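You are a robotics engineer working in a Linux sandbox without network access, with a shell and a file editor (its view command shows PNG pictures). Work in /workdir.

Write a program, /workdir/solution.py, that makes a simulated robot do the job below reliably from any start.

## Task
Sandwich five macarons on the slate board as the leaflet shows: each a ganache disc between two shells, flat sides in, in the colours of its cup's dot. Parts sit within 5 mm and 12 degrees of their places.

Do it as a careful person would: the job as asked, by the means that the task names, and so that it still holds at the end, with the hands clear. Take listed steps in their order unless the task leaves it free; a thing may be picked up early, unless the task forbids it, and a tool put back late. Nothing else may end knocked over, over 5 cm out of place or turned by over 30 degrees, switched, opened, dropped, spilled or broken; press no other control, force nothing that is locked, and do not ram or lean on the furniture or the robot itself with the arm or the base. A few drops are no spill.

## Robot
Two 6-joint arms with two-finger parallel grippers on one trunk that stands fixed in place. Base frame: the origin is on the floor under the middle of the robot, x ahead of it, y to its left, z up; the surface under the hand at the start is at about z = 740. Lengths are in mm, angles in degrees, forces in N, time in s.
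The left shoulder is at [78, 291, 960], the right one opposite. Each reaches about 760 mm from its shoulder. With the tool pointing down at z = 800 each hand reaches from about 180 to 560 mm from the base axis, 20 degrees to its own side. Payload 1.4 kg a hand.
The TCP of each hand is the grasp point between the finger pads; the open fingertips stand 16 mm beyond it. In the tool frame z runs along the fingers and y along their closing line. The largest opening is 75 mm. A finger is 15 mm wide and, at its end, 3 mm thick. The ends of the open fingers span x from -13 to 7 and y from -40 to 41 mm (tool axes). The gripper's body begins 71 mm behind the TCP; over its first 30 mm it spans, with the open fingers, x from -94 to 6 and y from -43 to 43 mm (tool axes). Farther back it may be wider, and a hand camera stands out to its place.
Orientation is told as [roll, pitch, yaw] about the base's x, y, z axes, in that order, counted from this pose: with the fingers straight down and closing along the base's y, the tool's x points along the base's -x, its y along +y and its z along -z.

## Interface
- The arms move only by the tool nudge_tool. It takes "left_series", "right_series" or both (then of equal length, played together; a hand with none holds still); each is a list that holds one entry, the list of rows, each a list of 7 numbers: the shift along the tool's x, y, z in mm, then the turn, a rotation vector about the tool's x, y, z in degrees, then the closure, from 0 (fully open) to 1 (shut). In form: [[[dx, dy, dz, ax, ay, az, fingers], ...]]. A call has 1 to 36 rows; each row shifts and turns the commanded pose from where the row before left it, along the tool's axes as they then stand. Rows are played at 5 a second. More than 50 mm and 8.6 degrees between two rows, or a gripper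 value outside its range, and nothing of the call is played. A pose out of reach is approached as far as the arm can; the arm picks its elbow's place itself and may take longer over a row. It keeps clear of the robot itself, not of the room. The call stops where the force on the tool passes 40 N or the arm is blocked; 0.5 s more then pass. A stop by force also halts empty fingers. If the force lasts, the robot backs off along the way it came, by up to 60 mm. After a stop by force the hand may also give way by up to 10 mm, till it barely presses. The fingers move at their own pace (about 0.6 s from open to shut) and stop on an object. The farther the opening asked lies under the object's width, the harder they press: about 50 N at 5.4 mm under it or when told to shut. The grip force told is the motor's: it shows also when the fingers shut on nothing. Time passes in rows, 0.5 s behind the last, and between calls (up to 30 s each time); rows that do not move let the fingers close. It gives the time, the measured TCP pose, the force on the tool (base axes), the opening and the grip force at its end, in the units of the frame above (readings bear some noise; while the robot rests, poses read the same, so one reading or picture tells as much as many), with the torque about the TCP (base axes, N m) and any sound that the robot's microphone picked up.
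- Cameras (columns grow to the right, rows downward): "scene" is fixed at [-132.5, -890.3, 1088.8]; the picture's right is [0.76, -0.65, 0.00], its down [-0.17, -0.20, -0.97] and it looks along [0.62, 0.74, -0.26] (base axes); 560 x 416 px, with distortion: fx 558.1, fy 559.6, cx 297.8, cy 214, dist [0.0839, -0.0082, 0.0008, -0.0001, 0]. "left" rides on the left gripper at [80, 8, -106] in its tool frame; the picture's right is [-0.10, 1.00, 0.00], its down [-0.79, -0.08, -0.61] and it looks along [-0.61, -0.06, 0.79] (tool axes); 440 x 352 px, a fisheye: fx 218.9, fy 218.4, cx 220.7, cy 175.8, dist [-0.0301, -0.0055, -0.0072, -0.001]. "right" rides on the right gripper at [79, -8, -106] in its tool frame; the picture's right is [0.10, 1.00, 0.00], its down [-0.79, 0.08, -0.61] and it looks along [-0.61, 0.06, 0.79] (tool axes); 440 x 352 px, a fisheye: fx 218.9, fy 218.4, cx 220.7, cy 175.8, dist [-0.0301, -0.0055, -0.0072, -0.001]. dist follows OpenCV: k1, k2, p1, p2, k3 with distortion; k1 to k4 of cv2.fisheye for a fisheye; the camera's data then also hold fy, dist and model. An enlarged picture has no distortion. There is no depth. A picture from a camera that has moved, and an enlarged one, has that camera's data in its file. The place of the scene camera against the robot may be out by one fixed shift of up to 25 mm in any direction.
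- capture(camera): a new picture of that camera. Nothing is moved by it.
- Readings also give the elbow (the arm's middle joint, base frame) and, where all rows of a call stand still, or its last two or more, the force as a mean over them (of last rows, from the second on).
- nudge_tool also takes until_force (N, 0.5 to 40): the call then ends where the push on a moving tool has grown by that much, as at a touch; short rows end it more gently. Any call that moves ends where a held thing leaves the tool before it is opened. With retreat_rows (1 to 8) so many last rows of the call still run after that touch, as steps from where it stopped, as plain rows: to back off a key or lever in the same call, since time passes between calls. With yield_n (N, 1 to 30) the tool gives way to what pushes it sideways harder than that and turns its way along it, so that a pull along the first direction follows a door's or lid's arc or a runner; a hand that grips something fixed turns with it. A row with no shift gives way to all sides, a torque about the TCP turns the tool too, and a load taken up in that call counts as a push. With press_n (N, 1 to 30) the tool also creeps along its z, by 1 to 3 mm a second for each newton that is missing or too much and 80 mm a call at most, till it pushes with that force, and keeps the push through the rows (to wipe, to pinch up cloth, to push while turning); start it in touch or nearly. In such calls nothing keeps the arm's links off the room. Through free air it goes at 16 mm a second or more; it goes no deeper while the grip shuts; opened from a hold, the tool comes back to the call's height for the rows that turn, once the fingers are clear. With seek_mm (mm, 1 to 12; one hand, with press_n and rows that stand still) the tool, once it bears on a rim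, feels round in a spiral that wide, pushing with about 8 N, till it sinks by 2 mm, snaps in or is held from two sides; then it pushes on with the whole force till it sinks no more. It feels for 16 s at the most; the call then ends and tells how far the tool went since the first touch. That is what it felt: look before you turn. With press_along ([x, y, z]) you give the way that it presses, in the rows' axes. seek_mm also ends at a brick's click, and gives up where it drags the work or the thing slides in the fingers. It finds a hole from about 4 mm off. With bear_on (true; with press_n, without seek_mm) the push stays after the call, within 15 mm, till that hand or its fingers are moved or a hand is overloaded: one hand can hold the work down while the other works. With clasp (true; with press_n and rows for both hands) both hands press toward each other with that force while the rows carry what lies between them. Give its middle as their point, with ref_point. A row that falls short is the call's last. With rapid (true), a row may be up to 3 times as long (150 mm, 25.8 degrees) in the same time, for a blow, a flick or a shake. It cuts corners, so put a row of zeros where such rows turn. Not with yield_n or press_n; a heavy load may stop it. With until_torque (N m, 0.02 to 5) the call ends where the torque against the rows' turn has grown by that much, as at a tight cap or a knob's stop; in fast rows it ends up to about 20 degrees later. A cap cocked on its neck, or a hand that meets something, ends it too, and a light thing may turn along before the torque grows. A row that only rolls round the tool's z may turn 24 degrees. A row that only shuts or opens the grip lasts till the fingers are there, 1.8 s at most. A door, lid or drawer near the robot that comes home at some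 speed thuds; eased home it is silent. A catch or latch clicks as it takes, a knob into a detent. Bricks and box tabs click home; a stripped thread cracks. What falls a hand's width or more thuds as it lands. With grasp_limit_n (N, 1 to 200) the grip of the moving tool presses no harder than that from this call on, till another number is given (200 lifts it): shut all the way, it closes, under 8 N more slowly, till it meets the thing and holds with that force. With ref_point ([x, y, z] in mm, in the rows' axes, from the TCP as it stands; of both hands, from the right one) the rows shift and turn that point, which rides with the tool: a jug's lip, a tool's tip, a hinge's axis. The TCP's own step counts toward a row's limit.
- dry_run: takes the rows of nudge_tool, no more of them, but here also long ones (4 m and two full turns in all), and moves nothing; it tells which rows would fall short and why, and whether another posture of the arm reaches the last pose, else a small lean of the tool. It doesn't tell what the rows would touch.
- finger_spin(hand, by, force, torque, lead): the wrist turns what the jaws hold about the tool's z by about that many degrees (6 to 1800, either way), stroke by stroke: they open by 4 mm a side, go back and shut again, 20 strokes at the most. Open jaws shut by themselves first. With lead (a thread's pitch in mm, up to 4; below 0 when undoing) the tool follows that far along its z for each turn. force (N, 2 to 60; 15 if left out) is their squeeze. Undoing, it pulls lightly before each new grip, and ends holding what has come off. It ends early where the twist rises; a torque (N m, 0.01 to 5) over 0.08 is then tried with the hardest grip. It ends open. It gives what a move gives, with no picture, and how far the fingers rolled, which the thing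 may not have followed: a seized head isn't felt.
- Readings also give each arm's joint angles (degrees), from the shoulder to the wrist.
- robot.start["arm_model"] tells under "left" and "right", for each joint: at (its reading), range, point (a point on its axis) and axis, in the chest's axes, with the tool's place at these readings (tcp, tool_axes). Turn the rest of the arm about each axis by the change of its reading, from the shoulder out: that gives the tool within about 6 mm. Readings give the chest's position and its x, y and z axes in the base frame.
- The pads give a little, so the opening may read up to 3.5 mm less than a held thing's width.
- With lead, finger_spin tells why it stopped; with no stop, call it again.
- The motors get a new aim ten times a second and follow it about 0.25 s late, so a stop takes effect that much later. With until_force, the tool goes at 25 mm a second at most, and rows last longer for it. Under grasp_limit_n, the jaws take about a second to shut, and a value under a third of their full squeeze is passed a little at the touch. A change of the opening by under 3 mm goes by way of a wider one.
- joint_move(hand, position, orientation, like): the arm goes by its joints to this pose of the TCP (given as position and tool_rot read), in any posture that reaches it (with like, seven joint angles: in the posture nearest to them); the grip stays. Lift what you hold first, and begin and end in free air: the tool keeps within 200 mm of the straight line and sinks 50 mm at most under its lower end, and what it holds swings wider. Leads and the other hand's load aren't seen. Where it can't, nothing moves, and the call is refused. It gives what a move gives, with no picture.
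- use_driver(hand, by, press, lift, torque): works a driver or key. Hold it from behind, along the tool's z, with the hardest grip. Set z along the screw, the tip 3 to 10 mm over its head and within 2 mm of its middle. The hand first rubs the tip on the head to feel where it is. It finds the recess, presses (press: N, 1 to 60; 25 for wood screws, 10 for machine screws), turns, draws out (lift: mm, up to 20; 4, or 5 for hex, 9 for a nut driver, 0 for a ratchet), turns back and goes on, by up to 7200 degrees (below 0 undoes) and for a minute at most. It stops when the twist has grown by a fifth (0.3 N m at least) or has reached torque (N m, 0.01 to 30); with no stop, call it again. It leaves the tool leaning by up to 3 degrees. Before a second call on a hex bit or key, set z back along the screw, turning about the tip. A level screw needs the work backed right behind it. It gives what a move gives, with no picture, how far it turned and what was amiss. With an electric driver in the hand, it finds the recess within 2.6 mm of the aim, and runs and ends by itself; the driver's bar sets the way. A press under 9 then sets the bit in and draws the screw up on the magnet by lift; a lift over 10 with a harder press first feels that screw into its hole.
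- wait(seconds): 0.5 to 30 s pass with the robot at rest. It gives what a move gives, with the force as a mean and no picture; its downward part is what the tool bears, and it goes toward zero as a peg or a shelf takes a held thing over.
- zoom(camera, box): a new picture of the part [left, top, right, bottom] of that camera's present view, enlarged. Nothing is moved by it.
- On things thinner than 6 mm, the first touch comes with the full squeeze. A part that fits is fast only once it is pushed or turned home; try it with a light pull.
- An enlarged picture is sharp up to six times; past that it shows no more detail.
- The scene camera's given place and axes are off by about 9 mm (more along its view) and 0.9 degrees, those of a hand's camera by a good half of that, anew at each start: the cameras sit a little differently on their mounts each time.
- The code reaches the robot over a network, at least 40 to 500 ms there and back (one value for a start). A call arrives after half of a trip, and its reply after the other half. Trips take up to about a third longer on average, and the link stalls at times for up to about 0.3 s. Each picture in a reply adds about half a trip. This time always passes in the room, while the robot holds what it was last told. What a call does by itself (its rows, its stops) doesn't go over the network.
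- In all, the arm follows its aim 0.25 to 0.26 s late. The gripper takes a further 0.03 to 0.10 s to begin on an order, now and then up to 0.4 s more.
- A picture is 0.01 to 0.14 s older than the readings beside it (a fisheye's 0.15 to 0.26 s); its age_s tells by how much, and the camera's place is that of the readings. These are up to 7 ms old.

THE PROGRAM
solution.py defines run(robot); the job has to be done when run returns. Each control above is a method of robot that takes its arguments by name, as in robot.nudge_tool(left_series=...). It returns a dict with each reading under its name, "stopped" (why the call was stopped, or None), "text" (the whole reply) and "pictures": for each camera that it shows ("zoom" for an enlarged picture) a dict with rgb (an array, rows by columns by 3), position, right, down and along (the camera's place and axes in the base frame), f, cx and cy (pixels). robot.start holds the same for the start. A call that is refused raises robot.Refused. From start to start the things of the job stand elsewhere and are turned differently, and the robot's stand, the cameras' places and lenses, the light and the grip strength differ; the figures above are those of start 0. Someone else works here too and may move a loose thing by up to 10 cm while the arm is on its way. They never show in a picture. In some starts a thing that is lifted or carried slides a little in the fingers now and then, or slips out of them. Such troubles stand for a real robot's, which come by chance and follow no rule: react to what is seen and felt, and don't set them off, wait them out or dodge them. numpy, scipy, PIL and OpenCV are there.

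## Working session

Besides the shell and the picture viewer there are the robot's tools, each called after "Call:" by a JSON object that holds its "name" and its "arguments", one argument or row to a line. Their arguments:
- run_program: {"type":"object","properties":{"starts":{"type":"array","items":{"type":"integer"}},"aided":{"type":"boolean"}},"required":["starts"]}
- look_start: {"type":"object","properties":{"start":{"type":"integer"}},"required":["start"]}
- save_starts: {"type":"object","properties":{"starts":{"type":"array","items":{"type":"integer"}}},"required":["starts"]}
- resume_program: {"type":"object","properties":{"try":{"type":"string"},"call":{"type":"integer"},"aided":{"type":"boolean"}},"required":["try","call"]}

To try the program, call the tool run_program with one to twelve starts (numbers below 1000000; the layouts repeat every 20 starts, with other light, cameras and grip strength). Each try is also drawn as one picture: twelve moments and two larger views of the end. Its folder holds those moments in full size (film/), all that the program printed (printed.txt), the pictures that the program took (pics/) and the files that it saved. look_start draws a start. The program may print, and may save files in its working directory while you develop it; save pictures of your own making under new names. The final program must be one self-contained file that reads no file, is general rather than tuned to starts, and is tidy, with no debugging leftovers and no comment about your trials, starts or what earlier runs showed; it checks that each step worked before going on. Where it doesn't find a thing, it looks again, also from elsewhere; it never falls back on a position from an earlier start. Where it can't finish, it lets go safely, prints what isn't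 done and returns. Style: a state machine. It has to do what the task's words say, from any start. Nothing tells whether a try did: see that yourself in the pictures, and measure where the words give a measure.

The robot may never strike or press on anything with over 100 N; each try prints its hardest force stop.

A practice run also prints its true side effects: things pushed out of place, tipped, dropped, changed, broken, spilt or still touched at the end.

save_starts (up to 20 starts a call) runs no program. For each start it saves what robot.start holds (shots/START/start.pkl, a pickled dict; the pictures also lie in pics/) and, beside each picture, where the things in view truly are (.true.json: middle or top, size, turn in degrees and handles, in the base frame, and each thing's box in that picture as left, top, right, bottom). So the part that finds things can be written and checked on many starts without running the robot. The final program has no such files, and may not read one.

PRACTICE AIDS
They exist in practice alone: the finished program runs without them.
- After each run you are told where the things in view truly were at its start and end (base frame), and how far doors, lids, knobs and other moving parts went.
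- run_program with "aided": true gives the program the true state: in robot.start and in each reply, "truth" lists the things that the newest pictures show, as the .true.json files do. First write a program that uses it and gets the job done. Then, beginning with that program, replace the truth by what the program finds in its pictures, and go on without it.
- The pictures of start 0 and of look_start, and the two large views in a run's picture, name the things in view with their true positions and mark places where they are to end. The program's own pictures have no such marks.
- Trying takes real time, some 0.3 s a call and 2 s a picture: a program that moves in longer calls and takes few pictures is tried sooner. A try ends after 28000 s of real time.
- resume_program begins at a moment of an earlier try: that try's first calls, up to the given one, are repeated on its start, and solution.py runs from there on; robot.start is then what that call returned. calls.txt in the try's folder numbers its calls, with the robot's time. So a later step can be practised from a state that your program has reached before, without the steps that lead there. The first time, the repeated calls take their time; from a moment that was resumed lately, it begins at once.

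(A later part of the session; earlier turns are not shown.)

```bash
cd /workdir && sed -n 521,1040p solution.py
```

```text
                                            max(2.5, span * scale) + flank.max() / 2, colour, kind)
        shifts += flank / 2
        seen = np.all([view.shows(pixels + normals * step[:, None], level)
                       for step in (0 * flank - 2, flank / 2, flank + 2)], 0)
        use = seen & clear & ~(runs_on & (span == reach))
        if use.sum() < 12:
            return None
        nudged = [offsets + axis for axis in np.eye(3)] + [offsets @ turn(axis).T for axis in np.eye(3)[:2]]
        jac = ((view.pixels(np.array(nudged) + centre) - pixels) * normals).sum(2).T
        step = np.zeros(5)
        for width in tolerance * np.array([8, 4, 3, 2, 1.5, 1, 1, 1]):
            edges = shifts - flank * (shifts - jac @ step > flank / 2)
            weights = use / (1 + ((edges - jac @ step) / width) ** 2) ** 2
            weights /= 1 + (flank / width / 2) ** 2 * (width > tolerance)
            normal = jac.T @ (jac * weights[:, None])
            prior = np.diag(width / np.array([8, 8, leeway, slant, slant])) ** 2
            step = np.linalg.solve(normal + prior, jac.T @ (weights * edges))
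        centre, tilt = centre + step[:3], tilt + [*step[3:], 0]
    fitted = use & (np.abs(edges - jac @ step) < 2 * tolerance)
    distance = norm(centre - view.pos)
    sight = (centre - view.pos) / distance
    size_error = (0.12 + 0.25 / scale) / (DIAMETER[kind] / 2)
    spread = (np.linalg.inv((normal + prior * [0, 0, 0, 1, 1]) / (1.5 * tolerance) ** 2 + np.eye(5) / 50 ** 2)[:3, :3]
              + np.eye(3) * (0.1 + 0.2 / scale) ** 2 + np.outer(sight, sight) * (size_error * distance) ** 2)
    weights = np.linalg.cholesky(np.linalg.inv(spread)).T @ view.rot
    agreement = fitted.sum() / max(np.sum(fitted | seen & ~runs_on), 1)
    return Sighting((centre - view.pos) @ view.rot, weights, fitted.mean(), agreement, colour, tilt)


def find_patches(view, colour):
    """The middles of the broad patches of about this colour that lie where the picture isn't blocked out."""
    step = 2.0
    steps = np.arange(-200, 200, step)
    plane = at_height(view.pos, RIM_Z) + np.stack(np.broadcast_arrays(steps[:, None], steps, 0), -1)
    pixels = view.pixels(plane)
    rgb = view.colours(pixels)
    alike = (np.linalg.norm(chroma(rgb) - chroma(colour), axis=-1) < 0.03 + 0.25 * norm(chroma(colour) - 1 / 3))
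    alike &= (np.abs(np.log((rgb.sum(-1) + 1) / colour.sum())) < 0.6) & view.shows(pixels, level=0)
    alike = cv2.morphologyEx(alike.astype(np.uint8), cv2.MORPH_OPEN, np.ones((5, 5)))
    _, _, stats, middles = cv2.connectedComponentsWithStats(alike)
    areas = stats[1:, cv2.CC_STAT_AREA] * step ** 2
    return [plane[int(row), int(column)] for (column, row), area in zip(middles[1:], areas) if 250 < area < 3500]


def fit_leaning(view, kind, place):
    """The fullest outline near a place for a part that may lean any way, with either side up; or None."""
    shifts = [np.zeros(3), *(9 * heading(np.arange(0, 360, 90.0)))]
    best = []
    for shape in sorted({kind, TURNED_OVER[kind]}):
        starts = [(place + shift, tilt) for shift in shifts for tilt in 25 * heading(np.arange(0, 360, 60.0))]
        for reach, kept in ((8, 8), (4, 3), (3, 1)):
            fits = filter(None, (fit_outline(view, shape, centre, reach, 8, tilt) for centre, tilt in starts))
            fits = sorted((fit for fit in fits if norm(fit.tilt) < MOST_LEAN), key=lambda fit: -fit.share)[:kept]
            starts = [(fit.centre(view), fit.tilt) for fit in fits]
        best += fits
    return max(best, key=lambda fit: fit.share, default=None)


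def flatness(view, centre, colour):
    """Up to 1 for a shell that lies flat side up, down to -1 for one dome up; 0 where the view doesn't tell.

    The flat side's brink is ruffled, so the far edge is rough; a dome hides that brink and looks smooth."""
    scale, steepness = view.pixels_per_mm(centre), (view.pos - centre)[2] / norm(view.pos - centre)
    angles = np.linspace(-70, 70, 141)
    outward = heading(bearing(centre - view.pos) + angles)
    brink = centre + 3 * UP + 19.7 * outward
    pixels = view.pixels(brink)
    normals = view.pixels(brink + outward) - pixels
    stretch = np.linalg.norm(normals, axis=1)
    normals /= stretch[:, None]
    shifts, clear, runs_on = find_edges(view, pixels, normals, 3.5 * scale, colour, 'upper')
    clear &= ~runs_on & view.shows(pixels + 2 * normals, view.level(centre + 3 * UP))
    if clear.mean() < 0.7 or not 0.45 < steepness < 0.95:
        return 0.0
    radii = (shifts / stretch)[clear]
    ruffle = radii - np.polyval(np.polyfit(angles[clear], radii, 4), angles[clear])
    ruffle = np.convolve(ruffle, np.ones(5) / 5, 'valid')
    roughness = np.percentile(np.abs(ruffle), 70) + 1e-3
    grain = 0.02 + 0.06 / (scale * steepness)
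    ruffled = np.hypot(grain, 0.17)
    verdict = np.log(roughness ** 2 / (grain * ruffled)) / np.log(ruffled / grain)
    return float(np.clip(verdict, -1, 1) * np.clip(scale - 0.7, 0, 1))


def find_ledges(view, centre, reach):
    """Points on a tray's raised edge within reach of a place: a straight line beyond which it stays darker."""
    angles, across, along = np.arange(0, 360, 5.0), np.arange(20, reach + 8, 1.0), np.arange(-30, 31, 3.0)
    points = (at_height(centre, LEDGE_Z) + heading(angles)[:, None, None] * across[:, None, None]
              + heading(angles + 90)[:, None, None] * along[:, None])
    pixels = view.pixels(points)
    light = np.where(view.shows(pixels, level=0), np.log(view.colours(pixels).mean(-1) + 10), np.nan)
    falls = (light - np.max([np.roll(light, -k, 1) for k in range(2, 9)], 0))[:, :-8] > 0.35
    return points[:, :-8][falls & (falls.sum(-1, keepdims=True) >= 9)]


def find_fingertips(views, mount_pos, mount_rot):
    """The fingertips' middle in the camera's frame, from close-ups of the open fingers on a light ground."""
    step = 0.2
    xs, ys = np.arange(-22, 32, step), np.arange(-62, 62, step)
    plane = np.stack(np.broadcast_arrays(xs[:, None], ys, FINGERTIP[2]), -1)
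    local = (plane - mount_pos) @ mount_rot
    light = np.max([view.colours(view.pixels(view.pos + local @ view.rot.T)).mean(2) for view in views], 0)
    finger, ground = np.percentile(light[:20], 8), np.median(light)
    if ground < 1.8 * finger:
        return None
    dark = cv2.morphologyEx((light < (finger + ground) / 2).astype(np.uint8), cv2.MORPH_OPEN, np.ones((5, 5)))
    labels = cv2.connectedComponents(dark)[1]
    corners = []
    for side in (-1, 1):
        rooted = labels[0][(labels[0] > 0) & (side * ys > 15)]
        if not len(rooted):
            return None
        mask = labels == np.bincount(rooted).argmax()
        apex = np.nonzero(mask.any(1))[0].max()
        rows = mask[max(apex - int(7 / step), 0):max(apex - int(2 / step), 1)]
        if rows.sum(1).max() * step > 14:
            return None
        corners.append([xs[apex], side * (np.median([np.min(side * ys[row]) for row in rows]) - step / 2)])
    (x_a, y_a), (x_b, y_b) = corners
    scale = views[0].opening / (y_b - y_a)
    if abs(x_a - x_b) > 2.5 or not 0.85 < scale < 1.15:
        return None
    return scale * (np.array([[(x_a + x_b) / 2, (y_a + y_b) / 2, FINGERTIP[2]]]) - mount_pos) @ mount_rot


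# --------------------------------------------------------------- calibration

@dataclass(eq=False)
class Mark:
    """A thing's place for as long as it lies still; it ties the pictures of that time together."""
    centre: np.ndarray
    yaw: float = 0.0
    anchor: np.ndarray = None       # its place as the leading hand sees it


class Calibration:
    """What one arm's readings truly mean, learnt from the pictures of its camera.

    The flaws are: joint offsets, the sag of three joints under load, shift and lean of the
    arm's base, turn and shift of the camera's mount.  Each picture also has a small drift."""

    USUAL = np.r_[np.zeros(6), 0.06, 0.08, 0.5, np.zeros(11)]
    SPREAD = np.r_[[3.5] * 6, 0.05, 0.06, 0.3, [8] * 3, [1.2] * 2, [0.6] * 3, [5] * 3]
    DRIFT = np.r_[[0.15] * 3, [0.5] * 3]
    RECENT = 10

    def __init__(self, chain, mount_pos, mount_rot, leads):
        self.chain, self.mount_pos, self.mount_rot, self.leads = chain, mount_pos, mount_rot, leads
        self.flaws, self.drift = self.USUAL.copy(), np.zeros(6)
        self.survey, self.recent = [], []
        self.fingertips = None

    def _loads(self, q):
        """Gravity's torque on shoulder, elbow and wrist, in N m."""
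        tcp, rot, points, axes = self.chain.forward(q)
        shoulder, elbow, wrist, knuckle = np.moveaxis(points, -2, 0)[1:5]
        masses = [(1.5, (shoulder + elbow) / 2), (1.0, (elbow + wrist) / 2), (0.4, knuckle),
                  (0.9, tcp + rot @ [-44, 0, -110])]
        return np.stack([sum(np.sum(np.cross(place - points[..., j, :], -0.00981 * mass * UP) * axes[..., j, :], -1)
                             for mass, place in masses[j - 1:]) for j in (1, 2, 3)], -1)

    def _tool(self, q, flaws, drift):
        sag = (flaws[..., 6:9] * self._loads(q)) @ np.eye(6)[1:4]
        tcp, rot = self.chain.forward(q + flaws[..., :6] + sag)[:2]
        lean = turn(flaws[..., 12:14] @ np.eye(3)[:2])
        tcp = self.chain.shoulder + apply(lean, tcp - self.chain.shoulder) + flaws[..., 9:12]
        return tcp + drift[..., 3:], turn(drift[..., :3]) @ lean @ rot

    def _mount(self, flaws):
        return self.mount_pos + flaws[..., 17:20], self.mount_rot @ turn(flaws[..., 14:17])

    def fingertip_pose(self, q):
        """Where the fingertips truly are at these readings, and the true tool axes."""
        tcp, rot = self._tool(q, self.flaws, self.drift)
        return tcp + rot @ FINGERTIP, rot

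    def readings_for(self, tip, rot, rounds=3):
        """The TCP and tool axes that are read when the fingertips truly have this pose."""
        read_pos, read_rot = tip - rot @ FINGERTIP, rot
        for _ in range(rounds):
            q = self.chain.inverse(read_pos, read_rot)[0]
            reached_pos, reached_rot = self.chain.forward(q)[:2]
            true_tip, true_rot = self.fingertip_pose(q)
            read_rot = rot @ flip(true_rot) @ reached_rot
            read_pos = reached_pos + (tip - rot @ FINGERTIP) - (true_tip - true_rot @ FINGERTIP)
        return read_pos, read_rot

    def place(self, view):
        """Give a view its true pose and the shape of the gripper in it."""
        tcp, rot = self._tool(view.q, self.flaws, view.drift)
        mount_pos, mount_rot = self._mount(self.flaws)
        view.pos, view.rot = tcp + rot @ mount_pos, rot @ mount_rot
        fingers = [(corners + [0, view.opening / 2, 0]) * [1, side, 1] for corners in FINGER_ENDS for side in (1, -1)]
        view.gripper = [tcp + corners @ rot.T for corners in fingers + [GRIPPER_BODY]]

    def learn(self, view):
        """Add a picture taken at work; from now on its drift counts."""
        if view.sightings:
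            self.recent = self.recent[1 - self.RECENT:] + [view]
            self.solve((6, 3, 3))
        self.drift = view.drift

    def solve(self, tolerances=(30, 15, 8, 5, 3, 3)):
        """Fit flaws, drifts and marks to all sightings; those many spreads off count little."""
        views = self.survey + self.recent
        owners = np.array([i for i, view in enumerate(views) for _ in view.sightings], int)
        sightings = [sighting for view in views for sighting in view.sightings]
        if not sightings:
            return
        marks = list(dict.fromkeys(sighting.mark for sighting in sightings))
        targets = np.array([marks.index(sighting.mark) for sighting in sightings])
        anchored = [i for i, mark in enumerate(marks) if mark.anchor is not None and not self.leads]
        anchors = np.reshape([marks[i].anchor for i in anchored], (-1, 3))
        spots, measured, weights = (np.array([getattr(sighting, name) for sighting in sightings])
                                    for name in ('spot', 'local', 'weights'))
        q = np.array([view.q for view in views])
        places = np.ravel([[*mark.centre[:2], mark.yaw] for mark in marks])
        usual = np.r_[self.USUAL, np.zeros(6 * len(views)), places]
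        spread = np.r_[self.SPREAD, np.tile(self.DRIFT, len(views)), np.full(len(places), 200.0)]

        def unpack(values):
            flaws, drifts, poses = np.split(values, [20, 20 + 6 * len(views)], 1)
            return flaws[:, None], drifts.reshape(len(values), -1, 6), poses.reshape(len(values), -1, 3)

        def misses(values):
            flaws, drifts, poses = unpack(values)
            tcp, rot = self._tool(q, flaws, drifts)
            mount_pos, mount_rot = self._mount(flaws)
            camera_pos, camera_rot = tcp + apply(rot, mount_pos), rot @ mount_rot
            points = (poses * [1, 1, 0])[:, targets] + apply(turn(poses[..., 2:] * UP)[:, targets], spots)
            local = apply(flip(camera_rot)[:, owners], points - camera_pos[:, owners])
            found = [apply(weights, local - measured), (poses[:, anchored] - anchors) / [2, 2, 0.7]]
            if self.fingertips is not None:
                found.append((apply(flip(mount_rot), FINGERTIP - mount_pos) - self.fingertips) / 0.2)
            return np.concatenate(found, 1)

        values = np.r_[self.flaws, np.ravel([view.drift for view in views]), places]
        flaws, drifts, poses = unpack(robust_fit(misses, values, usual, spread, tolerances)[None])
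        self.flaws = flaws[0, 0]
        for view, drift in zip(views, drifts[0]):
            view.drift = drift
            self.place(view)
        for mark, pose in zip(marks, poses[0]):
            mark.centre, mark.yaw = at_height(pose, 0), pose[2]
            if self.leads:
                mark.anchor = pose


def robust_fit(misses, values, usual, spread, tolerances):
    """Gauss-Newton with a prior.  misses maps a stack of values to a stack of rows of three."""
    probes = np.vstack([np.zeros(len(values)), 1e-4 * np.diag(spread)])
    for tolerance in tolerances:
        rows = misses(values + probes)
        rows = rows / np.sqrt(1 + np.sum(rows[0] ** 2, -1, keepdims=True) / tolerance ** 2)
        jac = (rows[1:] - rows[0]).reshape(len(values), -1) / 1e-4
        slope = jac @ rows[0].ravel() + (values - usual) / spread
        values = values - spread * np.linalg.solve(jac @ jac.T + np.eye(len(values)), slope)
    return values


# --------------------------------------------------------------------- hands

@dataclass
class Stance:
    """Where the fingertips are, which way the hand faces and how far its fingers lean forward."""
    tip: np.ndarray
    yaw: float
    pitch: float

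    @property
    def rot(self):
        return attitude(self.yaw, self.pitch)

    def at(self, z):
        return Stance(at_height(self.tip, z), self.yaw, self.pitch)


def stance_of(x, y, z, yaw, pitch):
    return Stance(np.array([x, y, z], float), yaw, pitch)


def camera_axes(picture):
    return Rotation.from_matrix(np.array([picture['right'], picture['down'], picture['along']]).T).as_matrix()


class Hand:
    """One arm with its gripper and its camera."""

    def __init__(self, robot, side):
        self.robot, self.side = robot, side
        self.chain = Chain(robot.start['arm_model'][side], np.array(robot.start['chest position']))
        self.closure = 0.0
        self.lag = np.zeros(6)      # of the joints behind their commands
        self._note(robot.start)
        picture = robot.start['pictures'][side]
        self.gains = white_balance(picture['rgb'])
        self.camera_bias = picture['position'] - (self.read_pos + self.read_rot @ CAMERA_MOUNT[side])
        self.model = Calibration(self.chain, CAMERA_MOUNT[side], self.read_rot.T @ camera_axes(picture),
                                 leads=side == 'right')
        self.park = stance_of(*PARKS[side])
        self.park_angles = self.chain.inverse(self.park.tip, self.park.rot)[0]

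    def _note(self, reply):
        self.read_pos = np.array(reply[f'{self.side}_position'], float)
        self.read_rot = Rotation.from_euler('xyz', reply[f'{self.side}_tool_rot'], degrees=True).as_matrix() @ TOOL_DOWN
        self.opening = reply[f'{self.side}_grip_width']
        self.support = reply[f'{self.side}_wrist_force'][2]

    def angles(self):
        return self.chain.inverse(self.read_pos, self.read_rot)[0]

    def pose(self):
        """The true place of the fingertips and the true tool axes."""
        return self.model.fingertip_pose(self.angles())

    def stance(self):
        tip, rot = self.pose()
        yaw = bearing(np.cross(rot[:, 1], UP))
        return Stance(tip, yaw, float(np.degrees(np.arctan2(rot[:, 2] @ heading(yaw), -rot[2, 2]))))

    def _play(self, rows, **options):
        """Play rows; False if they were stopped or fell short."""
        for first in range(0, len(rows), 36):
            series = [[[*map(float, row), self.closure] for row in rows[first:first + 36]]]
            reply = self.robot.nudge_tool(**{f'{self.side}_series': series}, **options)
            self._note(reply)
            if reply['stopped'] or any('out of reach' in key for key in reply):
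                return False
        return True

    def _arrival(self, q, stance):
        """The joint angles at a stance, coming straight from the angles q; notes how the joints will lag there."""
        start_pos, start_rot = self.chain.forward(q)[:2]
        pos, rot = self.model.readings_for(stance.tip, stance.rot)
        share = np.array([[0.5], [0.8], [0.95], [1.0]])
        path = self.chain.inverse(start_pos + (pos - start_pos) * share,
                                  turn(rotvec(rot @ start_rot.T) * share) @ start_rot)[0]
        for step in np.diff([q, *path], axis=0):
            self.lag = np.clip(self.lag - 4 * step, -PLAY, PLAY)
        return path[-1]

    def move(self, stances, pace=1.0, rest=1, **options):
        """Go through these stances on straight lines, easing in and out at each; False if stopped on the way."""
        rows, q = [], self.angles()
        elbow = q[2]
        for stance in stances:
            pos, rot = self.chain.forward(q - self.lag)[:2]
            q = self._arrival(q, stance)
            goal_pos, goal_rot = self.chain.forward(q - self.lag)[:2]
            shift, twist = rot.T @ (goal_pos - pos), rotvec(rot.T @ goal_rot)
            count = int(np.ceil(1.5 * max(norm(shift) / 48, norm(twist) / 8.4, 0.01) / pace))
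            share = np.linspace(0, 1, count + 1)
            share = share ** 2 * (3 - 2 * share)
            rows += [np.r_[turn(twist * a).T @ shift, twist] * (b - a) for a, b in zip(share, share[1:])]
        if min(elbow, q[2]) < STEADY_ELBOW and abs(q[2] - elbow) > 2:
            rest += 13
        done = self._play(rows + [np.zeros(6)] * rest, **options)
        self.lag = np.clip(self.lag + 0.35 * (self.angles() - q), -PLAY, PLAY) if done else np.zeros(6)
        return done

    def ease_down(self, stance, heights=(4, 1, 0)):
        """Go down through these heights over a stance, each step making up for the last; a touch ends it."""
        in_air = self.support
        for above in heights:
            step = stance.at(stance.tip[2] + above)
            if self.pose()[0][2] > step.tip[2] + 0.7:
                stopped = not self.move([step], 0.2, until_force=STOP_FORCE)
                if stopped or above < 2 and self.support > in_air + TOUCH_FORCE:
                    return

    def drag(self, shift, force):
        """Press down with this force, and keep it up along a level way."""
        rot = self.pose()[1]
        rows = [np.zeros(6)] * 6 + [np.r_[shift @ rot / 14, 0, 0, 0]] * 14
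        self._play(rows, press_n=force, press_along=[float(x) for x in -UP @ rot])
        self.lag = np.zeros(6)

    def set_opening(self, width):
        """The fingers go to this width with the next move."""
        self.closure = float(np.clip(1 - width / FULL_OPENING, 0, 1))

    def grip(self, width):
        self.set_opening(width)
        self._play([np.zeros(6)] * 2, grasp_limit_n=GRIP_FORCE)

    def look(self, close_up=False):
        if close_up:
            picture = self.robot.zoom(camera=self.side, box=CLOSE_UP)['pictures']['zoom']
        else:
            picture = self.robot.capture(camera=self.side)['pictures'][self.side]
        self.read_rot = camera_axes(picture) @ self.model.mount_rot.T
        self.read_pos = picture['position'] - self.camera_bias - self.read_rot @ self.model.mount_pos
        view = View(picture, self.angles(), self.opening, self.gains)
        self.model.place(view)
        view.block_out()
        return view


# --------------------------------------------------------------------- scene

@dataclass(eq=False)
class Cup:
    """A cup, the colours that its dot asks for, and the parts in it from the bottom up."""
    offset: float
    shell: str
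    ganache: str
    stack: list = field(default_factory=list)

    def colour_of(self, kind):
        return self.ganache if kind == 'ganache' else self.shell


@dataclass(eq=False)
class Part:
    kind: str
    cup: Cup
    centre: np.ndarray = None
    mark: Mark = None               # while it lies loose and level
    tilt: np.ndarray = None         # while it leans on something
    flat: float = 0.0               # from -1, seen dome up, to 1, seen flat side up
    tumbled: bool = False           # it has fallen, and its upper side hasn't been made out since
    inverted: bool = False          # known to lie the wrong side up
    colour: np.ndarray = None       # as last seen from close by

    @property
    def name(self):
        return self.cup.colour_of(self.kind)

    @property
    def placed(self):
        return self in self.cup.stack

    @property
    def leans(self):
        return self.tilt is not None

    @property
    def shape(self):
        """What it is seen and held as; a leaning shell is held as deep as an upper one."""
        if self.leans and self.kind == 'lower':
            return 'upper'
        return TURNED_OVER[self.kind] if self.inverted else self.kind

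    @property
    def shows_wrong_side(self):
        return FLAT_UP[self.kind] * self.flat < -SIDE_CLEAR

    def __str__(self):
        return f'{self.name} ' + ('ganache' if self.kind == 'ganache' else f'{self.kind} shell')

    def put_at(self, centre):
        self.centre, self.mark, self.tilt = centre, Mark(at_height(centre, 0)), None

    def note_fall(self):
        self.flat, self.tumbled, self.inverted = 0.0, True, False

    def note_side(self, view):
        """Weigh what this picture tells of a shell's upper side against what was thought of it."""
        if self.kind != 'ganache':
            self.flat = float(np.clip(0.4 * self.flat + flatness(view, self.centre, self.colour), -1, 1))

    def swap_with(self, other):
        self.centre, other.centre = other.centre, self.centre
        self.mark, other.mark = other.mark, self.mark
        self.tumbled, other.tumbled = other.tumbled, self.tumbled
        self.inverted = other.inverted = False
        self.flat, other.flat = 0.0, self.flat


def on_mark(mark, spot):
    """A spot of a mark's own frame in the base frame."""
    return mark.centre + spot @ turn(mark.yaw * UP).T


def off_mark(mark, point):
    """A point of the base frame in a mark's own frame."""
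    return (point - mark.centre) @ turn(mark.yaw * UP)


def board_spot(sort, offset):
    """A rim's or a dot's place in the board's frame, whose x axis runs through the cups."""
    return np.array([offset, -DOT_OFFSET if sort == 'dot' else 0.0, USUAL_Z[sort]])


def overlay(pairs, tolerance, allowed=lambda shift, yaw: 0.0):
    """The level motion that takes the most first points of these pairs onto their second points.

    Gives it as a mark, with the indexes of the pairs that it fits.  allowed rates the motions."""
    if len(pairs) < 2:
        return None, []
    a, b = (np.array([complex(*pair[k][:2]) for pair in pairs]) for k in (0, 1))
    i, j = np.triu_indices(len(pairs), 1)
    usable = (np.abs(a[i] - a[j]) > 30) & (np.abs(np.abs(a[i] - a[j]) - np.abs(b[i] - b[j])) < tolerance)
    i, j = i[usable], j[usable]
    spin = np.exp(1j * np.angle((b[i] - b[j]) / (a[i] - a[j])))
    moved = (a - (a[i] + a[j])[:, None] / 2) * spin[:, None] + (b[i] + b[j])[:, None] / 2
    votes = np.maximum(1 - (np.abs(moved - b) / tolerance) ** 2, 0).sum(1)
    votes = votes + allowed(np.abs(moved - a).mean(1), np.degrees(np.angle(spin)))
    if not len(votes) or votes.max() < 1:
        return None, []
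    fits = np.nonzero(np.abs(moved[votes.argmax()] - b) < tolerance)[0]
    a, b = a[fits], b[fits]
    spin = np.exp(1j * np.angle(np.sum((b - b.mean()) * np.conj(a - a.mean()))))
    shift = b.mean() - a.mean() * spin
    return Mark(np.array([shift.real, shift.imag, 0.0]), float(np.degrees(np.angle(spin)))), fits


def gather(views, slack):
    """Sort the blobs of these views into things: a mark for each, with its (view, blob) finds."""
    things = {}
    for view in views:
        blobs = find_blobs(view, slack)
        pairs = [(blob, mark) for blob in blobs for mark, ((_, first), *_) in things.items()
                 if blob.sort == first.sort and akin(blob.colour, first.colour)
                 and gap(blob.centre, mark.centre) < 300 * slack]
        motion, _ = overlay([(blob.centre, mark.centre) for blob, mark in pairs], 60 * slack,
                            lambda shift, yaw: -shift / 40 - np.abs(yaw) / 8)
        view.sightings = []
        for blob in blobs:
            place = at_height(blob.centre if motion is None else on_mark(motion, blob.centre), 0)
```

```bash
cd /workdir && sed -n 1041,1540p solution.py
```

```text
            near = [mark for other, mark in pairs if other is blob and gap(place, mark.centre) < 70 * slack]
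            mark = min(near, key=lambda m: gap(place, m.centre), default=Mark(place))
            things.setdefault(mark, []).append((view, blob))
            view.sightings.append(rough_sighting(view, blob, mark))
    return things


def find_leaflet(views):
    """The middle of the leaflet's lower edge and the way its back faces: a light sheet's width on the dark table."""
    step = 3.0
    xs, ys = np.arange(200, 800, step), np.arange(-700, 350, step)
    plane = np.stack(np.broadcast_arrays(xs, ys[:, None], TABLE_Z), -1)
    layers = []
    for view in views:
        pixels = view.pixels(plane)
        dark = 0.3 * np.percentile(view.rgb, 97)
        layers.append((np.log(np.maximum(view.colours(pixels).mean(2), dark)).astype(np.float32),
                       np.pad(view.shows(pixels)[4:-4, 4:-4], 4).astype(np.float32)))
    width = int(2 * LEAFLET_HALF_WIDTH / step)
    best, middle = (0.45, None), np.array([len(xs), len(ys)]) / 2
    for yaw in range(-36, 37, 2):
        warp = cv2.getRotationMatrix2D(middle, yaw, 1)
        rise, seen = 0, 0.05
        for layer in layers:
            light, shown = (cv2.warpAffine(image, warp, (len(xs), len(ys))) for image in layer)
            both = cv2.erode(shown, np.ones((1, 9)), borderValue=0) > 0.99
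            change = cv2.blur(np.roll(light, -2, 1) - np.roll(light, 2, 1), (3, 1))
            rise, seen = rise + np.clip(change / 0.6, 0, 1) * both, seen + both
        edge = (rise / seen).astype(np.float32)
        ends = cv2.blur(edge, (1, 12))
        score = cv2.blur(edge, (1, width), borderType=cv2.BORDER_CONSTANT)
        score -= 0.4 * sum(np.roll(ends, way * (width // 2 + 8), 0) for way in (1, -1))
        row, column = np.unravel_index(score.argmax(), score.shape)
        if score[row, column] > best[0]:
            x, y = cv2.invertAffineTransform(warp) @ [column, row, 1] * step + [xs[0], ys[0]]
            best = score[row, column], Mark(np.array([x, y, 0.0]), float(yaw))
    return best[1]


def is_sound(sighting, view, guess, reach, least_share):
    """Whether an outline fit really found a thing of the right size near the guess."""
    if sighting is None or sighting.share < least_share or sighting.agreement < LEAST_AGREEMENT:
        return False
    centre, surprise = sighting.centre_at(view, guess[2])
    return gap(centre, guess) < 1.6 * reach and abs(surprise) < 5


def looks_like(rgb, name, margin=1.0):
    """Whether no other colour of its sort fits better by more than this margin."""
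    rivals = SHELL_COLOURS if name in SHELL_COLOURS else GANACHE_COLOURS
    return unlikeness(rgb, name) < margin + min(2.5, *(unlikeness(rgb, rival) for rival in rivals))


def fit_part(view, kind, guess, reach):
    """Fit a part's outline as level, unless it fits clearly better when tilted."""
    level = fit_outline(view, kind, guess, reach)
    if level is None or level.agreement > 0.85:
        return level
    tilted = fit_outline(view, kind, guess, reach, slant=6)
    return tilted if tilted and tilted.agreement > level.agreement + 0.1 else level


def sight_part(view, part, reach):
    """The part's sighting near its known place, if its size and colour are right."""
    sighting = fit_part(view, part.shape, part.centre, reach)
    sound = is_sound(sighting, view, part.centre, reach, 0.45) and looks_like(sighting.colour, part.name, 2.6)
    return sighting if sound else None


class Disc:
    """What some pictures tell of a loose disc that has no name yet."""

    def __init__(self, mark, finds):
        finds = sorted(finds, key=lambda find: -find[0].pixels_per_mm(find[1].centre))
        self.view, blob = finds[0]
        self.pixel = self.view.pixels(at_height(mark.centre, USUAL_Z['disc']))
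        self.colours = [blob.colour for _, blob in finds[:5]]
        ground = self.view.colour_around(blob.centre, 0.75 * blob.width)
        self.on_dark = ground is not None and ground.mean() < 0.55 * np.percentile(self.view.rgb, 97)
        self.flat = float(np.clip(sum(self._flatness(*find) for find in finds), -1, 1))

    @staticmethod
    def _flatness(view, blob):
        sighting = fit_outline(view, 'lower', blob.centre, 6)
        if not is_sound(sighting, view, blob.centre, 6, 0.45):
            return 0.0
        return flatness(view, sighting.centre_at(view, blob.centre[2])[0], sighting.colour)

    def centre_at(self, z):
        return self.view.on_plane(self.pixel, z)

    def doubt(self, part, may_have_moved):
        """How much speaks against this being that part.  Glare pales some colours, so the best one counts most."""
        unlike = [unlikeness(colour, part.name) for colour in self.colours]
        way = 0 if part.centre is None else gap(self.centre_at(part.centre[2]), part.centre)
        if way > 20 and not may_have_moved:
            return MOST_DOUBT
        return ((np.mean(unlike) + min(unlike)) / 2 + max(-FLAT_UP[part.kind] * self.flat, 0) * may_have_moved
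                + 1 / len(unlike) + min(way / 150, 1))


class Scene:
    """What is known of the leaflet, the board and the parts."""

    def __init__(self):
        self.leaflet = self.board = self.board_mark = None
        self.cups, self.parts = [], []
        self.free_spots = []
        self.ledges = np.zeros((0, 3))      # points on the trays' edges, where these run close to a part

    def place_of(self, part):
        return on_mark(self.board, np.array([part.cup.offset, 0.0, STACK_Z[part.kind]]))

    def slate_distance(self, points):
        return box_distance(off_mark(self.board, points), *SLATE)

    def is_above_work(self, points, carried):
        """From which of these points a carried part would fall on the slate or on another part."""
        near = [np.linalg.norm((points - part.centre)[:, :2], axis=1) < 45
                for part in self.known_parts() if part is not carried]
        return np.any([self.slate_distance(points * [1, 1, 0]) < 25, *near], 0)

    def ledge_distance(self, points):
        return np.linalg.norm((points[..., None, :] - self.ledges)[..., :2], axis=-1).min(-1, initial=np.inf)

    def note_ledges(self, view, part):
        """Remember a tray's edge that may be in the fingers' way; gives whether it is nearer than was known."""
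        known = self.ledge_distance(part.centre)
        if part.centre[2] < SLATE_Z:
            reach = (DIAMETER[part.kind] + OPEN_BY) / 2 + LEDGE_ROOM
            self.ledges = np.vstack([self.ledges, find_ledges(view, part.centre, reach)])
        return self.ledge_distance(part.centre) < known - 3

    def known_parts(self):
        return [part for part in self.parts if part.centre is not None]

    def twin_of(self, part):
        """The other shell of this one's colour, if it lies loose."""
        twins = (other for other in self.parts if other.name == part.name and other is not part and other.mark)
        return next(twins, None)

    def look_alike(self, part):
        """Another loose part of this kind whose colour fits clearly better what was seen in this one's place."""
        best = min((other for other in self.parts if other.mark and other.kind == part.kind),
                   key=lambda other: unlikeness(part.colour, other.name) - 0.7 * (other is part))
        return None if best is part else best

    def shows_side(self, part):
        """Whether it is a shell whose edge can be made out; on its stack, an upper one's merges with the lower's."""
        return part.kind == 'lower' or part.kind == 'upper' and gap(part.centre, self.place_of(part)) > 15

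    def may_be_upside_down(self, part):
        """Whether a shell newly seems to lie the wrong side up; while its twin isn't known, a doubt is enough."""
        if part.tumbled or part.inverted or not self.shows_side(part):
            return False
        twin, wanted = self.twin_of(part), FLAT_UP[part.kind]
        return wanted * part.flat < 0.5 + 0.6 * min(wanted * twin.flat, 0) if twin else part.shows_wrong_side

    def blocks_a_cup(self, part):
        return part.centre is not None and any(gap(part.centre, self.place_of(other)) < 46 for other in self.parts)

    def wants_free_spot(self, part, layer):
        """Whether a part should first be laid aside: it leans, its side isn't known, or it lies in a cup too soon."""
        return part.leans or part.tumbled and self.shows_side(part) or part not in layer and self.blocks_a_cup(part)

    def block_out(self, view, but=()):
        view.block_out([(part.kind, part.centre) for part in self.known_parts() if part not in but])

    def _on_table(self, things):
        """Leave out what only seems to lie there: the leaflet's print and the neighbours' things."""
        def plausible(mark):
            behind, aside, _ = off_mark(self.leaflet, mark.centre)
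            return abs(aside) < 560 and (behind < 0 or abs(aside) > LEAFLET_HALF_WIDTH)
        return {mark: finds for mark, finds in things.items() if plausible(mark)}

    def read_board(self, things, views):
        """Find the board for the first time, by both its rims and its dots, and read the dots."""
        pairs = [(board_spot(finds[0][1].sort, offset), mark.centre) for offset in CUP_OFFSETS
                 for mark, finds in self._on_table(things).items() if finds[0][1].sort != 'disc']
        board, fits = overlay(pairs, 8)
        spots = {tuple(pairs[i][0]) for i in fits}
        rims = sum(z == RIM_Z for _, _, z in spots)
        if min(rims, len(spots) - rims) < 3 or np.ptp([x for x, _, _ in spots]) < np.ptp(CUP_OFFSETS):
            return False
        rings, cores = [], []
        for offset in CUP_OFFSETS:
            dot = on_mark(board, board_spot('dot', offset))
            readings = []
            for view in sorted(views, key=lambda v: -v.pixels_per_mm(dot)):
                sighting = fit_outline(view, 'dot', dot, 6)
                if len(readings) < 4 and is_sound(sighting, view, dot, 6, 0.7):
                    readings.append([view.colour_around(sighting.centre(view), radius) for radius in (9.5, 2)])
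            readings = [reading for reading in readings if all(colour is not None for colour in reading)]
            if not readings:
                return False
            rings.append([ring for ring, _ in readings])
            cores.append([core for _, core in readings])
        self.cups = [Cup(*cup) for cup in zip(CUP_OFFSETS, name_each(rings, SHELL_COLOURS),
                                              name_each(cores, GANACHE_COLOURS))]
        self.parts = [Part(kind, cup) for kind in LAYERS for cup in self.cups]
        self.board, self.board_mark = board, Mark(board.centre, board.yaw)
        return True

    def find_board(self, view):
        """Look for the board anew, by its rims, its dots and what is stacked on it."""
        view.block_out()
        pairs, coloured = [], []
        for blob in find_blobs(view, 0.2):
            for cup in self.cups:
                if blob.sort == 'disc' and cup.stack and looks_like(blob.colour, cup.stack[-1].name):
                    top = view.on_plane(view.pixels(blob.centre), cup.stack[-1].centre[2])
                    pairs.append((board_spot('rim', cup.offset), top))
                elif blob.sort == 'rim' or blob.sort == 'dot' and looks_like(blob.colour, cup.shell):
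                    pairs.append((board_spot(blob.sort, cup.offset), blob.centre))
                else:
                    continue
                coloured.append(blob.sort != 'rim')
        board, fits = overlay(pairs, 7)
        if len(fits) < 3 or not any(coloured[i] for i in fits):
            return False
        if max(gap(on_mark(board, pairs[i][0]), on_mark(self.board, pairs[i][0])) for i in fits) > 5:
            self._shift_board(board)
            self.board_mark = Mark(board.centre, board.yaw)
        return True

    def _shift_board(self, board):
        for part in self.parts:
            if part.placed:
                part.centre = on_mark(board, off_mark(self.board, part.centre))
        self.board = board

    def support_under(self, disc, part):
        """The height of what a loose disc lies on: another part, the slate, a light tray or the dark table."""
        for other in sorted(self.known_parts(), key=lambda other: -other.centre[2]):
            z = other.centre[2] + HALF_HEIGHT[other.kind]
            if other is not part and gap(disc.centre_at(z + 5), other.centre) < 20:
                return z
        if self.slate_distance(disc.centre_at(SLATE_Z + 5) - 6 * UP) == 0:
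            return SLATE_Z
        return TABLE_Z if disc.on_dark else TRAY_Z

    def find_parts(self, things, wanted):
        """Tell which of these things the wanted parts are; gives those that were found."""
        discs = [Disc(mark, finds) for mark, finds in self._on_table(things).items() if finds[0][1].sort == 'disc']
        parts = wanted + [part for part in self.known_parts() if part not in wanted]
        costs = np.reshape([disc.doubt(part, part in wanted) for part in parts for disc in discs], (len(parts), -1))
        if discs and not self.known_parts():
            costs = costs + self._straying(parts, discs, costs)
        found = []
        for row, column in zip(*linear_sum_assignment(np.minimum(costs, MOST_DOUBT))):
            part, disc = parts[row], discs[column]
            if part in wanted and costs[row, column] < MOST_DOUBT:
                support = TRAY_Z if part.centre is None else self.support_under(disc, part)
                part.put_at(disc.centre_at(support + HALF_HEIGHT[part.kind]))
                part.flat, part.colour = disc.flat, disc.colours[0]
                found.append(part)
        return found

    @staticmethod
    def _straying(parts, discs, costs):
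        """Further doubt for each part and disc: the shells lie together on one tray, the ganache on another."""
        places = np.array([disc.centre_at(USUAL_Z['disc']) for disc in discs])
        likeliest, fillings = places[costs.argmin(1)], np.array([part.kind == 'ganache' for part in parts])
        middles = np.array([np.median(likeliest[fillings == filling], 0) for filling in fillings])
        return np.clip((np.linalg.norm(places - middles[:, None], axis=-1) - TRAY_REACH) / 60, 0, 2)

    def find_strays(self, view, seen, wanted):
        """Look in a wide picture for this part, and for the others that aren't where they were."""
        view.block_out()
        strays = [part for part in self.known_parts() if part is wanted or part.mark and part not in seen
                  and view.pixels_per_mm(part.centre) > 0.7 and view.shows(view.ring(part.centre, 24)).all()]
        return wanted in self.find_parts(gather([copy(view)], 0.18), strays)

    def find_leaning(self, view, part):
        """Whether this picture shows the part leaning on something; if so, note where and how."""
        self.block_out(view, but=[part])
        for patch in sorted(find_patches(view, part.colour), key=lambda patch: gap(patch, part.centre))[:3]:
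            sighting = fit_leaning(view, part.kind, patch)
            if (sighting and sighting.share > 0.55 and sighting.agreement > (0.72 if part.leans else 0.8)
                    and (part.leans or norm(sighting.tilt) > LEAST_LEAN) and looks_like(sighting.colour, part.name)
                    and TABLE_Z < sighting.centre(view)[2] < HOVER_Z - 10):
                part.centre, part.mark, part.tilt = sighting.centre(view), None, sighting.tilt
                part.note_fall()
                return True
        return False

    def sight(self, view, reach):
        """Measure the board and the parts in a picture, where they are expected."""
        self.block_out(view)
        found = [(sight_part(view, part, reach), part.mark, part.centre[2] * UP)
                 for part in self.parts if part.mark is not None]
        found += [(sight_part(view, top, reach), self.board_mark, off_mark(self.board, top.centre))
                  for cup in self.cups for top in cup.stack[-1:]]
        for cup, sort in itertools.product(self.cups, ('dot', 'rim')):
            spot = board_spot(sort, cup.offset)
            sighting = fit_outline(view, sort, on_mark(self.board, spot), reach)
            if is_sound(sighting, view, on_mark(self.board, spot), reach, 0.3):
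                found.append((sighting, self.board_mark, spot))
        view.sightings = [replace(sighting, mark=mark, spot=spot) for sighting, mark, spot in found if sighting]

    def lies_right(self, view, part):
        """Whether this picture shows a part in its place."""
        sighting, place = sight_part(view, part, 5), self.place_of(part)
        return sighting is not None and gap(sighting.centre_at(view, place[2])[0], place) < ALLOWED

    def adopt_marks(self):
        self.board = Mark(self.board_mark.centre, self.board_mark.yaw)
        for part in self.parts:
            if part.mark is not None:
                part.centre = at_height(part.mark.centre, part.centre[2])

    def observe(self, hand, view):
        """Learn from a picture taken at work; gives the loose parts that it confirms, and whether the board too."""
        self.sight(view, 5)
        hand.model.learn(view)
        places = [(sighting, sighting.centre_at(view, sighting.spot[2])[0]) for sighting in view.sightings]
        seen = []
        for part, (sighting, centre) in itertools.product(self.parts, places):
            if sighting.mark is part.mark:
                seen.append(part)
                if view.pixels_per_mm(centre) > 1.2:
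                    part.centre, part.colour = centre, sighting.colour
                    if gap(centre, part.mark.centre) > 2.5:
                        part.put_at(centre)
        return seen, self._confirm_board(view, [(s.spot, centre) for s, centre in places if s.mark is self.board_mark])

    def _confirm_board(self, view, pairs):
        """Fit the board to pairs of a spot on it and where that was seen."""
        board, fits = overlay(pairs, 2.5)
        if len(fits) < 2 or not self._colours_agree(view, board):
            return False
        misses = np.array([pairs[i][1] - on_mark(self.board_mark, pairs[i][0]) for i in fits])
        if np.linalg.norm(misses, axis=1).max() < 3:
            board = Mark(self.board_mark.centre + misses.mean(0) * [1, 1, 0], self.board_mark.yaw)
        elif len(fits) > 2:
            self.board_mark = Mark(board.centre, board.yaw)
        else:
            return False
        self._shift_board(board)
        return True

    def _colours_agree(self, view, board):
        """Guards against taking one cup for its neighbour."""
        colours = [(view.colour_around(on_mark(board, board_spot('dot', cup.offset)), 9.5, SLATE_Z), cup.shell)
                   for cup in self.cups]
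        votes = [looks_like(colour, name) for colour, name in colours if colour is not None]
        return 2 * sum(votes) >= len(votes)


# ------------------------------------------------------------------ planning

def grasp_tip(kind, centre, yaw, pitch):
    """Where the fingertips go to hold a part by its widest line (also for stacks of angles)."""
    ahead = np.asarray(5.5 - 0.11 * pitch)[..., None] * heading(yaw)
    return centre - ahead + (TIP_HEIGHT[kind] - HALF_HEIGHT[kind]) * UP


def viewing_height(pitch):
    """The least height over its goal at which the hand's camera still looks down on it."""
    return max(10.0, 2.4 * (pitch - 25))


@dataclass
class Transfer:
    """One part's way in one hand: to its cup, or to a free spot from where the other hand goes on."""
    part: Part
    hand: Hand
    pitch: float
    spot: np.ndarray
    cost: float
    turn_over: bool = False


class Planner:
    """Chooses hands, stances and ways that are in reach and clear of everything."""

    def __init__(self, scene, hands):
        self.scene, self.hands = scene, hands
        self.free_up_to = 0.0
        self.failed = []        # (hand, stance) that could not be reached

    def _wall(self):
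        """The wall stands somewhere behind the leaflet and behind every place where a part has lain."""
        self.free_up_to = max(self.free_up_to, self.scene.leaflet.centre[0] + 160,
                              *(part.centre[0] + 75 for part in self.scene.known_parts()))
        return self.free_up_to

    @staticmethod
    def _room_to_body(hand, q, balls):
        """The hand's room to the stand, the shoulder and the upper arm, as the robot reckons it from its readings."""
        tcp, rot, joints, _ = hand.chain.forward(q)
        centres = tcp[:, None] + balls[:, :3] @ flip(rot)
        shoulder, elbow = joints[:, 1:2], joints[:, 2:3]
        arm = [line_distance(centres, shoulder, end) - ARM_RADIUS for end in (elbow, shoulder - 150 * UP)]
        return np.min(np.min([box_distance(centres, *PLATFORM) + 5, *arm], 0) - balls[:, 3], 1)

    def _room(self, hand, tips, rots, opening, carried):
        """For a stack of poses: the arm's room (below 0 if out of reach), the fingers' room and the elbow's bend."""
        q, short = hand.chain.inverse(*hand.model.readings_for(tips, rots, 1), margin=4)
        elbow, *wrist = np.moveaxis(hand.chain.forward(q + hand.model.flaws[:6])[2], 1, 0)[2:]
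        arm = np.stack([(elbow + wrist[0]) / 2, *wrist], 1) + hand.model.flaws[9:12]
        fingers = FINGER_BALLS + [0, opening / 2, 0, 0]
        balls = np.vstack([fingers, fingers * [1, -1, 1, 1], BODY_BALLS])
        centres = np.concatenate([tips[:, None] + (balls[:, :3] - FINGERTIP) @ flip(rots), arm], 1)
        radii = np.r_[balls[:, 3], [ARM_RADIUS] * 4]

        leaflet = self.scene.leaflet
        slanted = (centres - at_height(leaflet.centre, TABLE_Z)) @ turn(leaflet.yaw * UP) @ turn([0, LEAFLET_LEAN, 0])
        other = next(h for h in self.hands if h is not hand)
        parked = other.chain.forward(other.park_angles)
        parked = np.vstack([parked[0], parked[2], (parked[2][1] + parked[2][2]) / 2])
        room = np.min([
            box_distance(slanted, [0, -LEAFLET_HALF_WIDTH, 0], [150, LEAFLET_HALF_WIDTH, LEAFLET_LENGTH]) - 10,
            box_distance(centres, *PLATFORM),
            self._wall() - centres[..., 0],
            np.linalg.norm(centres[..., None, :] - parked, axis=-1).min(-1) - 70,
            np.where(radii > 10, centres[..., 2] - RIM_Z + 5, 99)], 0) - radii
        room = np.min([room.min(1), self._room_to_body(hand, q, balls),
                       np.where(short < 1, q[:, 2] - LEAST_ELBOW, -short)], 0)

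        parts = [part for part in self.scene.known_parts()
                 if part is not carried and not (carried and part.placed and part.cup is carried.cup)]
        among = [np.maximum(np.linalg.norm((centres - part.centre)[..., :2], axis=-1) - DIAMETER[part.kind] / 2,
                            centres[..., 2] - part.centre[2] - HALF_HEIGHT[part.kind]) - radii for part in parts]
        return room, np.min([*among, self.scene.slate_distance(centres) - radii], (0, 2)), q[:, 2]

    def ratings(self, hand, part, centre, pitches=PITCHES):
        """For each pitch, the cost of the best way to hold a part at this place, and its yaw."""
        turns = np.arange(-75.0, 76, 15)
        pitch, yaw = np.meshgrid(pitches, bearing(centre - hand.chain.shoulder) + turns, indexing='ij')
        tips, rots = grasp_tip(part.shape, centre, yaw.ravel(), pitch.ravel()), attitude(yaw.ravel(), pitch.ravel())
        opening = DIAMETER[part.kind] + OPEN_BY
        room, among, bend = self._room(hand, tips, rots, opening, part)
        ledge = np.minimum(*(self.scene.ledge_distance(tips + rots @ [-5, way * opening / 2, 0]) for way in (1, -1)))
        cost = (np.maximum(1 - room / 25, 0) ** 2 * 3 + np.maximum(1 - among / 6, 0) ** 2 * 4
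                + np.maximum(LEDGE_ROOM - ledge, 0) + np.maximum(STEADY_ELBOW + 5 - bend, 0) ** 2 / 12)
        if part.leans and centre is part.centre:
            cost = cost + (8 * rots[:, :, 1] @ turn(part.tilt)[:, 2]) ** 2      # close along its level width
            among = among + LEANING_DOUBT
        cost = np.where((room > 0) & (among > 0), cost, np.inf).reshape(pitch.shape)
        cost = cost + ((pitch - 15) / 12) ** 2 + (turns / 45) ** 2
        for stance in (stance for other, stance in self.failed if other is hand and gap(stance.tip, centre) < 25):
            cost = cost + 4 * ((np.abs(yaw - stance.yaw) < 20) & (np.abs(pitch - stance.pitch) < 8))
        return cost.min(1), yaw[0, cost.argmin(1)]

    def best_yaw(self, hand, part, centre, pitch):
        costs, yaws = self.ratings(hand, part, centre, [pitch])
        return yaws[0] if np.isfinite(costs[0]) else None

    def can_take(self, part):
        return any(np.isfinite(self.ratings(hand, part, part.centre)[0]).any() for hand in self.hands)

    def _is_free(self, spot, part):
        return all(gap(spot, other.centre) > 48 for other in self.scene.known_parts() if other is not part)

    def free_spots(self, part):
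        """Middles for this part on spots of the trays that other parts have left."""
        return [spot + HALF_HEIGHT[part.kind] * UP for spot in self.scene.free_spots if self._is_free(spot, part)]

    def resting_spot(self, hand, part, pitch):
        """The free spot where this hand can best lay down the part that it holds, or None."""
        rated = [(self.ratings(hand, part, spot, [pitch])[0][0] + gap(spot, part.centre) / 200, spot)
                 for spot in self.free_spots(part)]
        cost, spot = min(rated, key=lambda pair: pair[0], default=(np.inf, None))
        return spot if np.isfinite(cost) else None

    def transfer(self, part, aside=False):
        """The cheapest first leg of a part's way to its cup, or None.  If aside, it leads to a free spot."""
        picks = {hand: self.ratings(hand, part, part.centre)[0] for hand in self.hands}
        flat_view = np.maximum(PITCHES - 25, 0) / 1.8
        places = {hand: self.ratings(hand, part, self.scene.place_of(part))[0] + flat_view for hand in self.hands}
        options = [(hand, None, picks[hand] + places[hand] + (np.inf if aside else 0)) for hand in self.hands]
        if min(costs.min() for _, _, costs in options) > RELAY_COST:
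            for spot in self.free_spots(part):
                stops = {hand: self.ratings(hand, part, spot)[0] for hand in self.hands}
                options += [(first, spot, picks[first] + stops[first] + RELAY_COST + np.min(stops[last] + places[last]))
                            for first, last in itertools.product(self.hands, repeat=2) if gap(spot, part.centre) > 20]
        hand, spot, costs = min(options, key=lambda option: option[2].min())
        return Transfer(part, hand, PITCHES[costs.argmin()], spot, costs.min()) if np.isfinite(costs.min()) else None

    def turning(self, part):
        """The cheapest way to turn a shell over amid free spots, or to bring it to where that can begin; or None."""
        spots = self.free_spots(part)
        if not spots:
            return None
        inner = [np.mean([other for other in spots if gap(other, spot) < 110], 0) for spot in spots]
        floors = [middle if self._is_free(middle, part) else spot for middle, spot in zip(inner, spots)]
        others = [other.centre for other in self.scene.known_parts() if other is not part]
        crowds = np.array([sum(gap(floor, centre) < 100 for centre in others) for floor in floors])
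        turns = {hand: 3 * crowds + [self.ratings(hand, part, floor + 15 * UP, TURNING_PITCHES[1:])[0][0]
                                     for floor in floors] for hand in self.hands}

        def cost_from(centre, hand):
            return self.ratings(hand, part, centre, TURNING_PITCHES[:1])[0][0] + turns[hand].min()

        options = [Transfer(part, hand, TURNING_PITCHES[0], floors[turns[hand].argmin()], cost_from(part.centre, hand),
                            turn_over=True) for hand in self.hands]
        picks = {hand: self.ratings(hand, part, part.centre)[0] + RELAY_COST for hand in self.hands}
        for spot in (spot for spot in spots if gap(spot, part.centre) > 20):
            onward = min(cost_from(spot, hand) for hand in self.hands)
```

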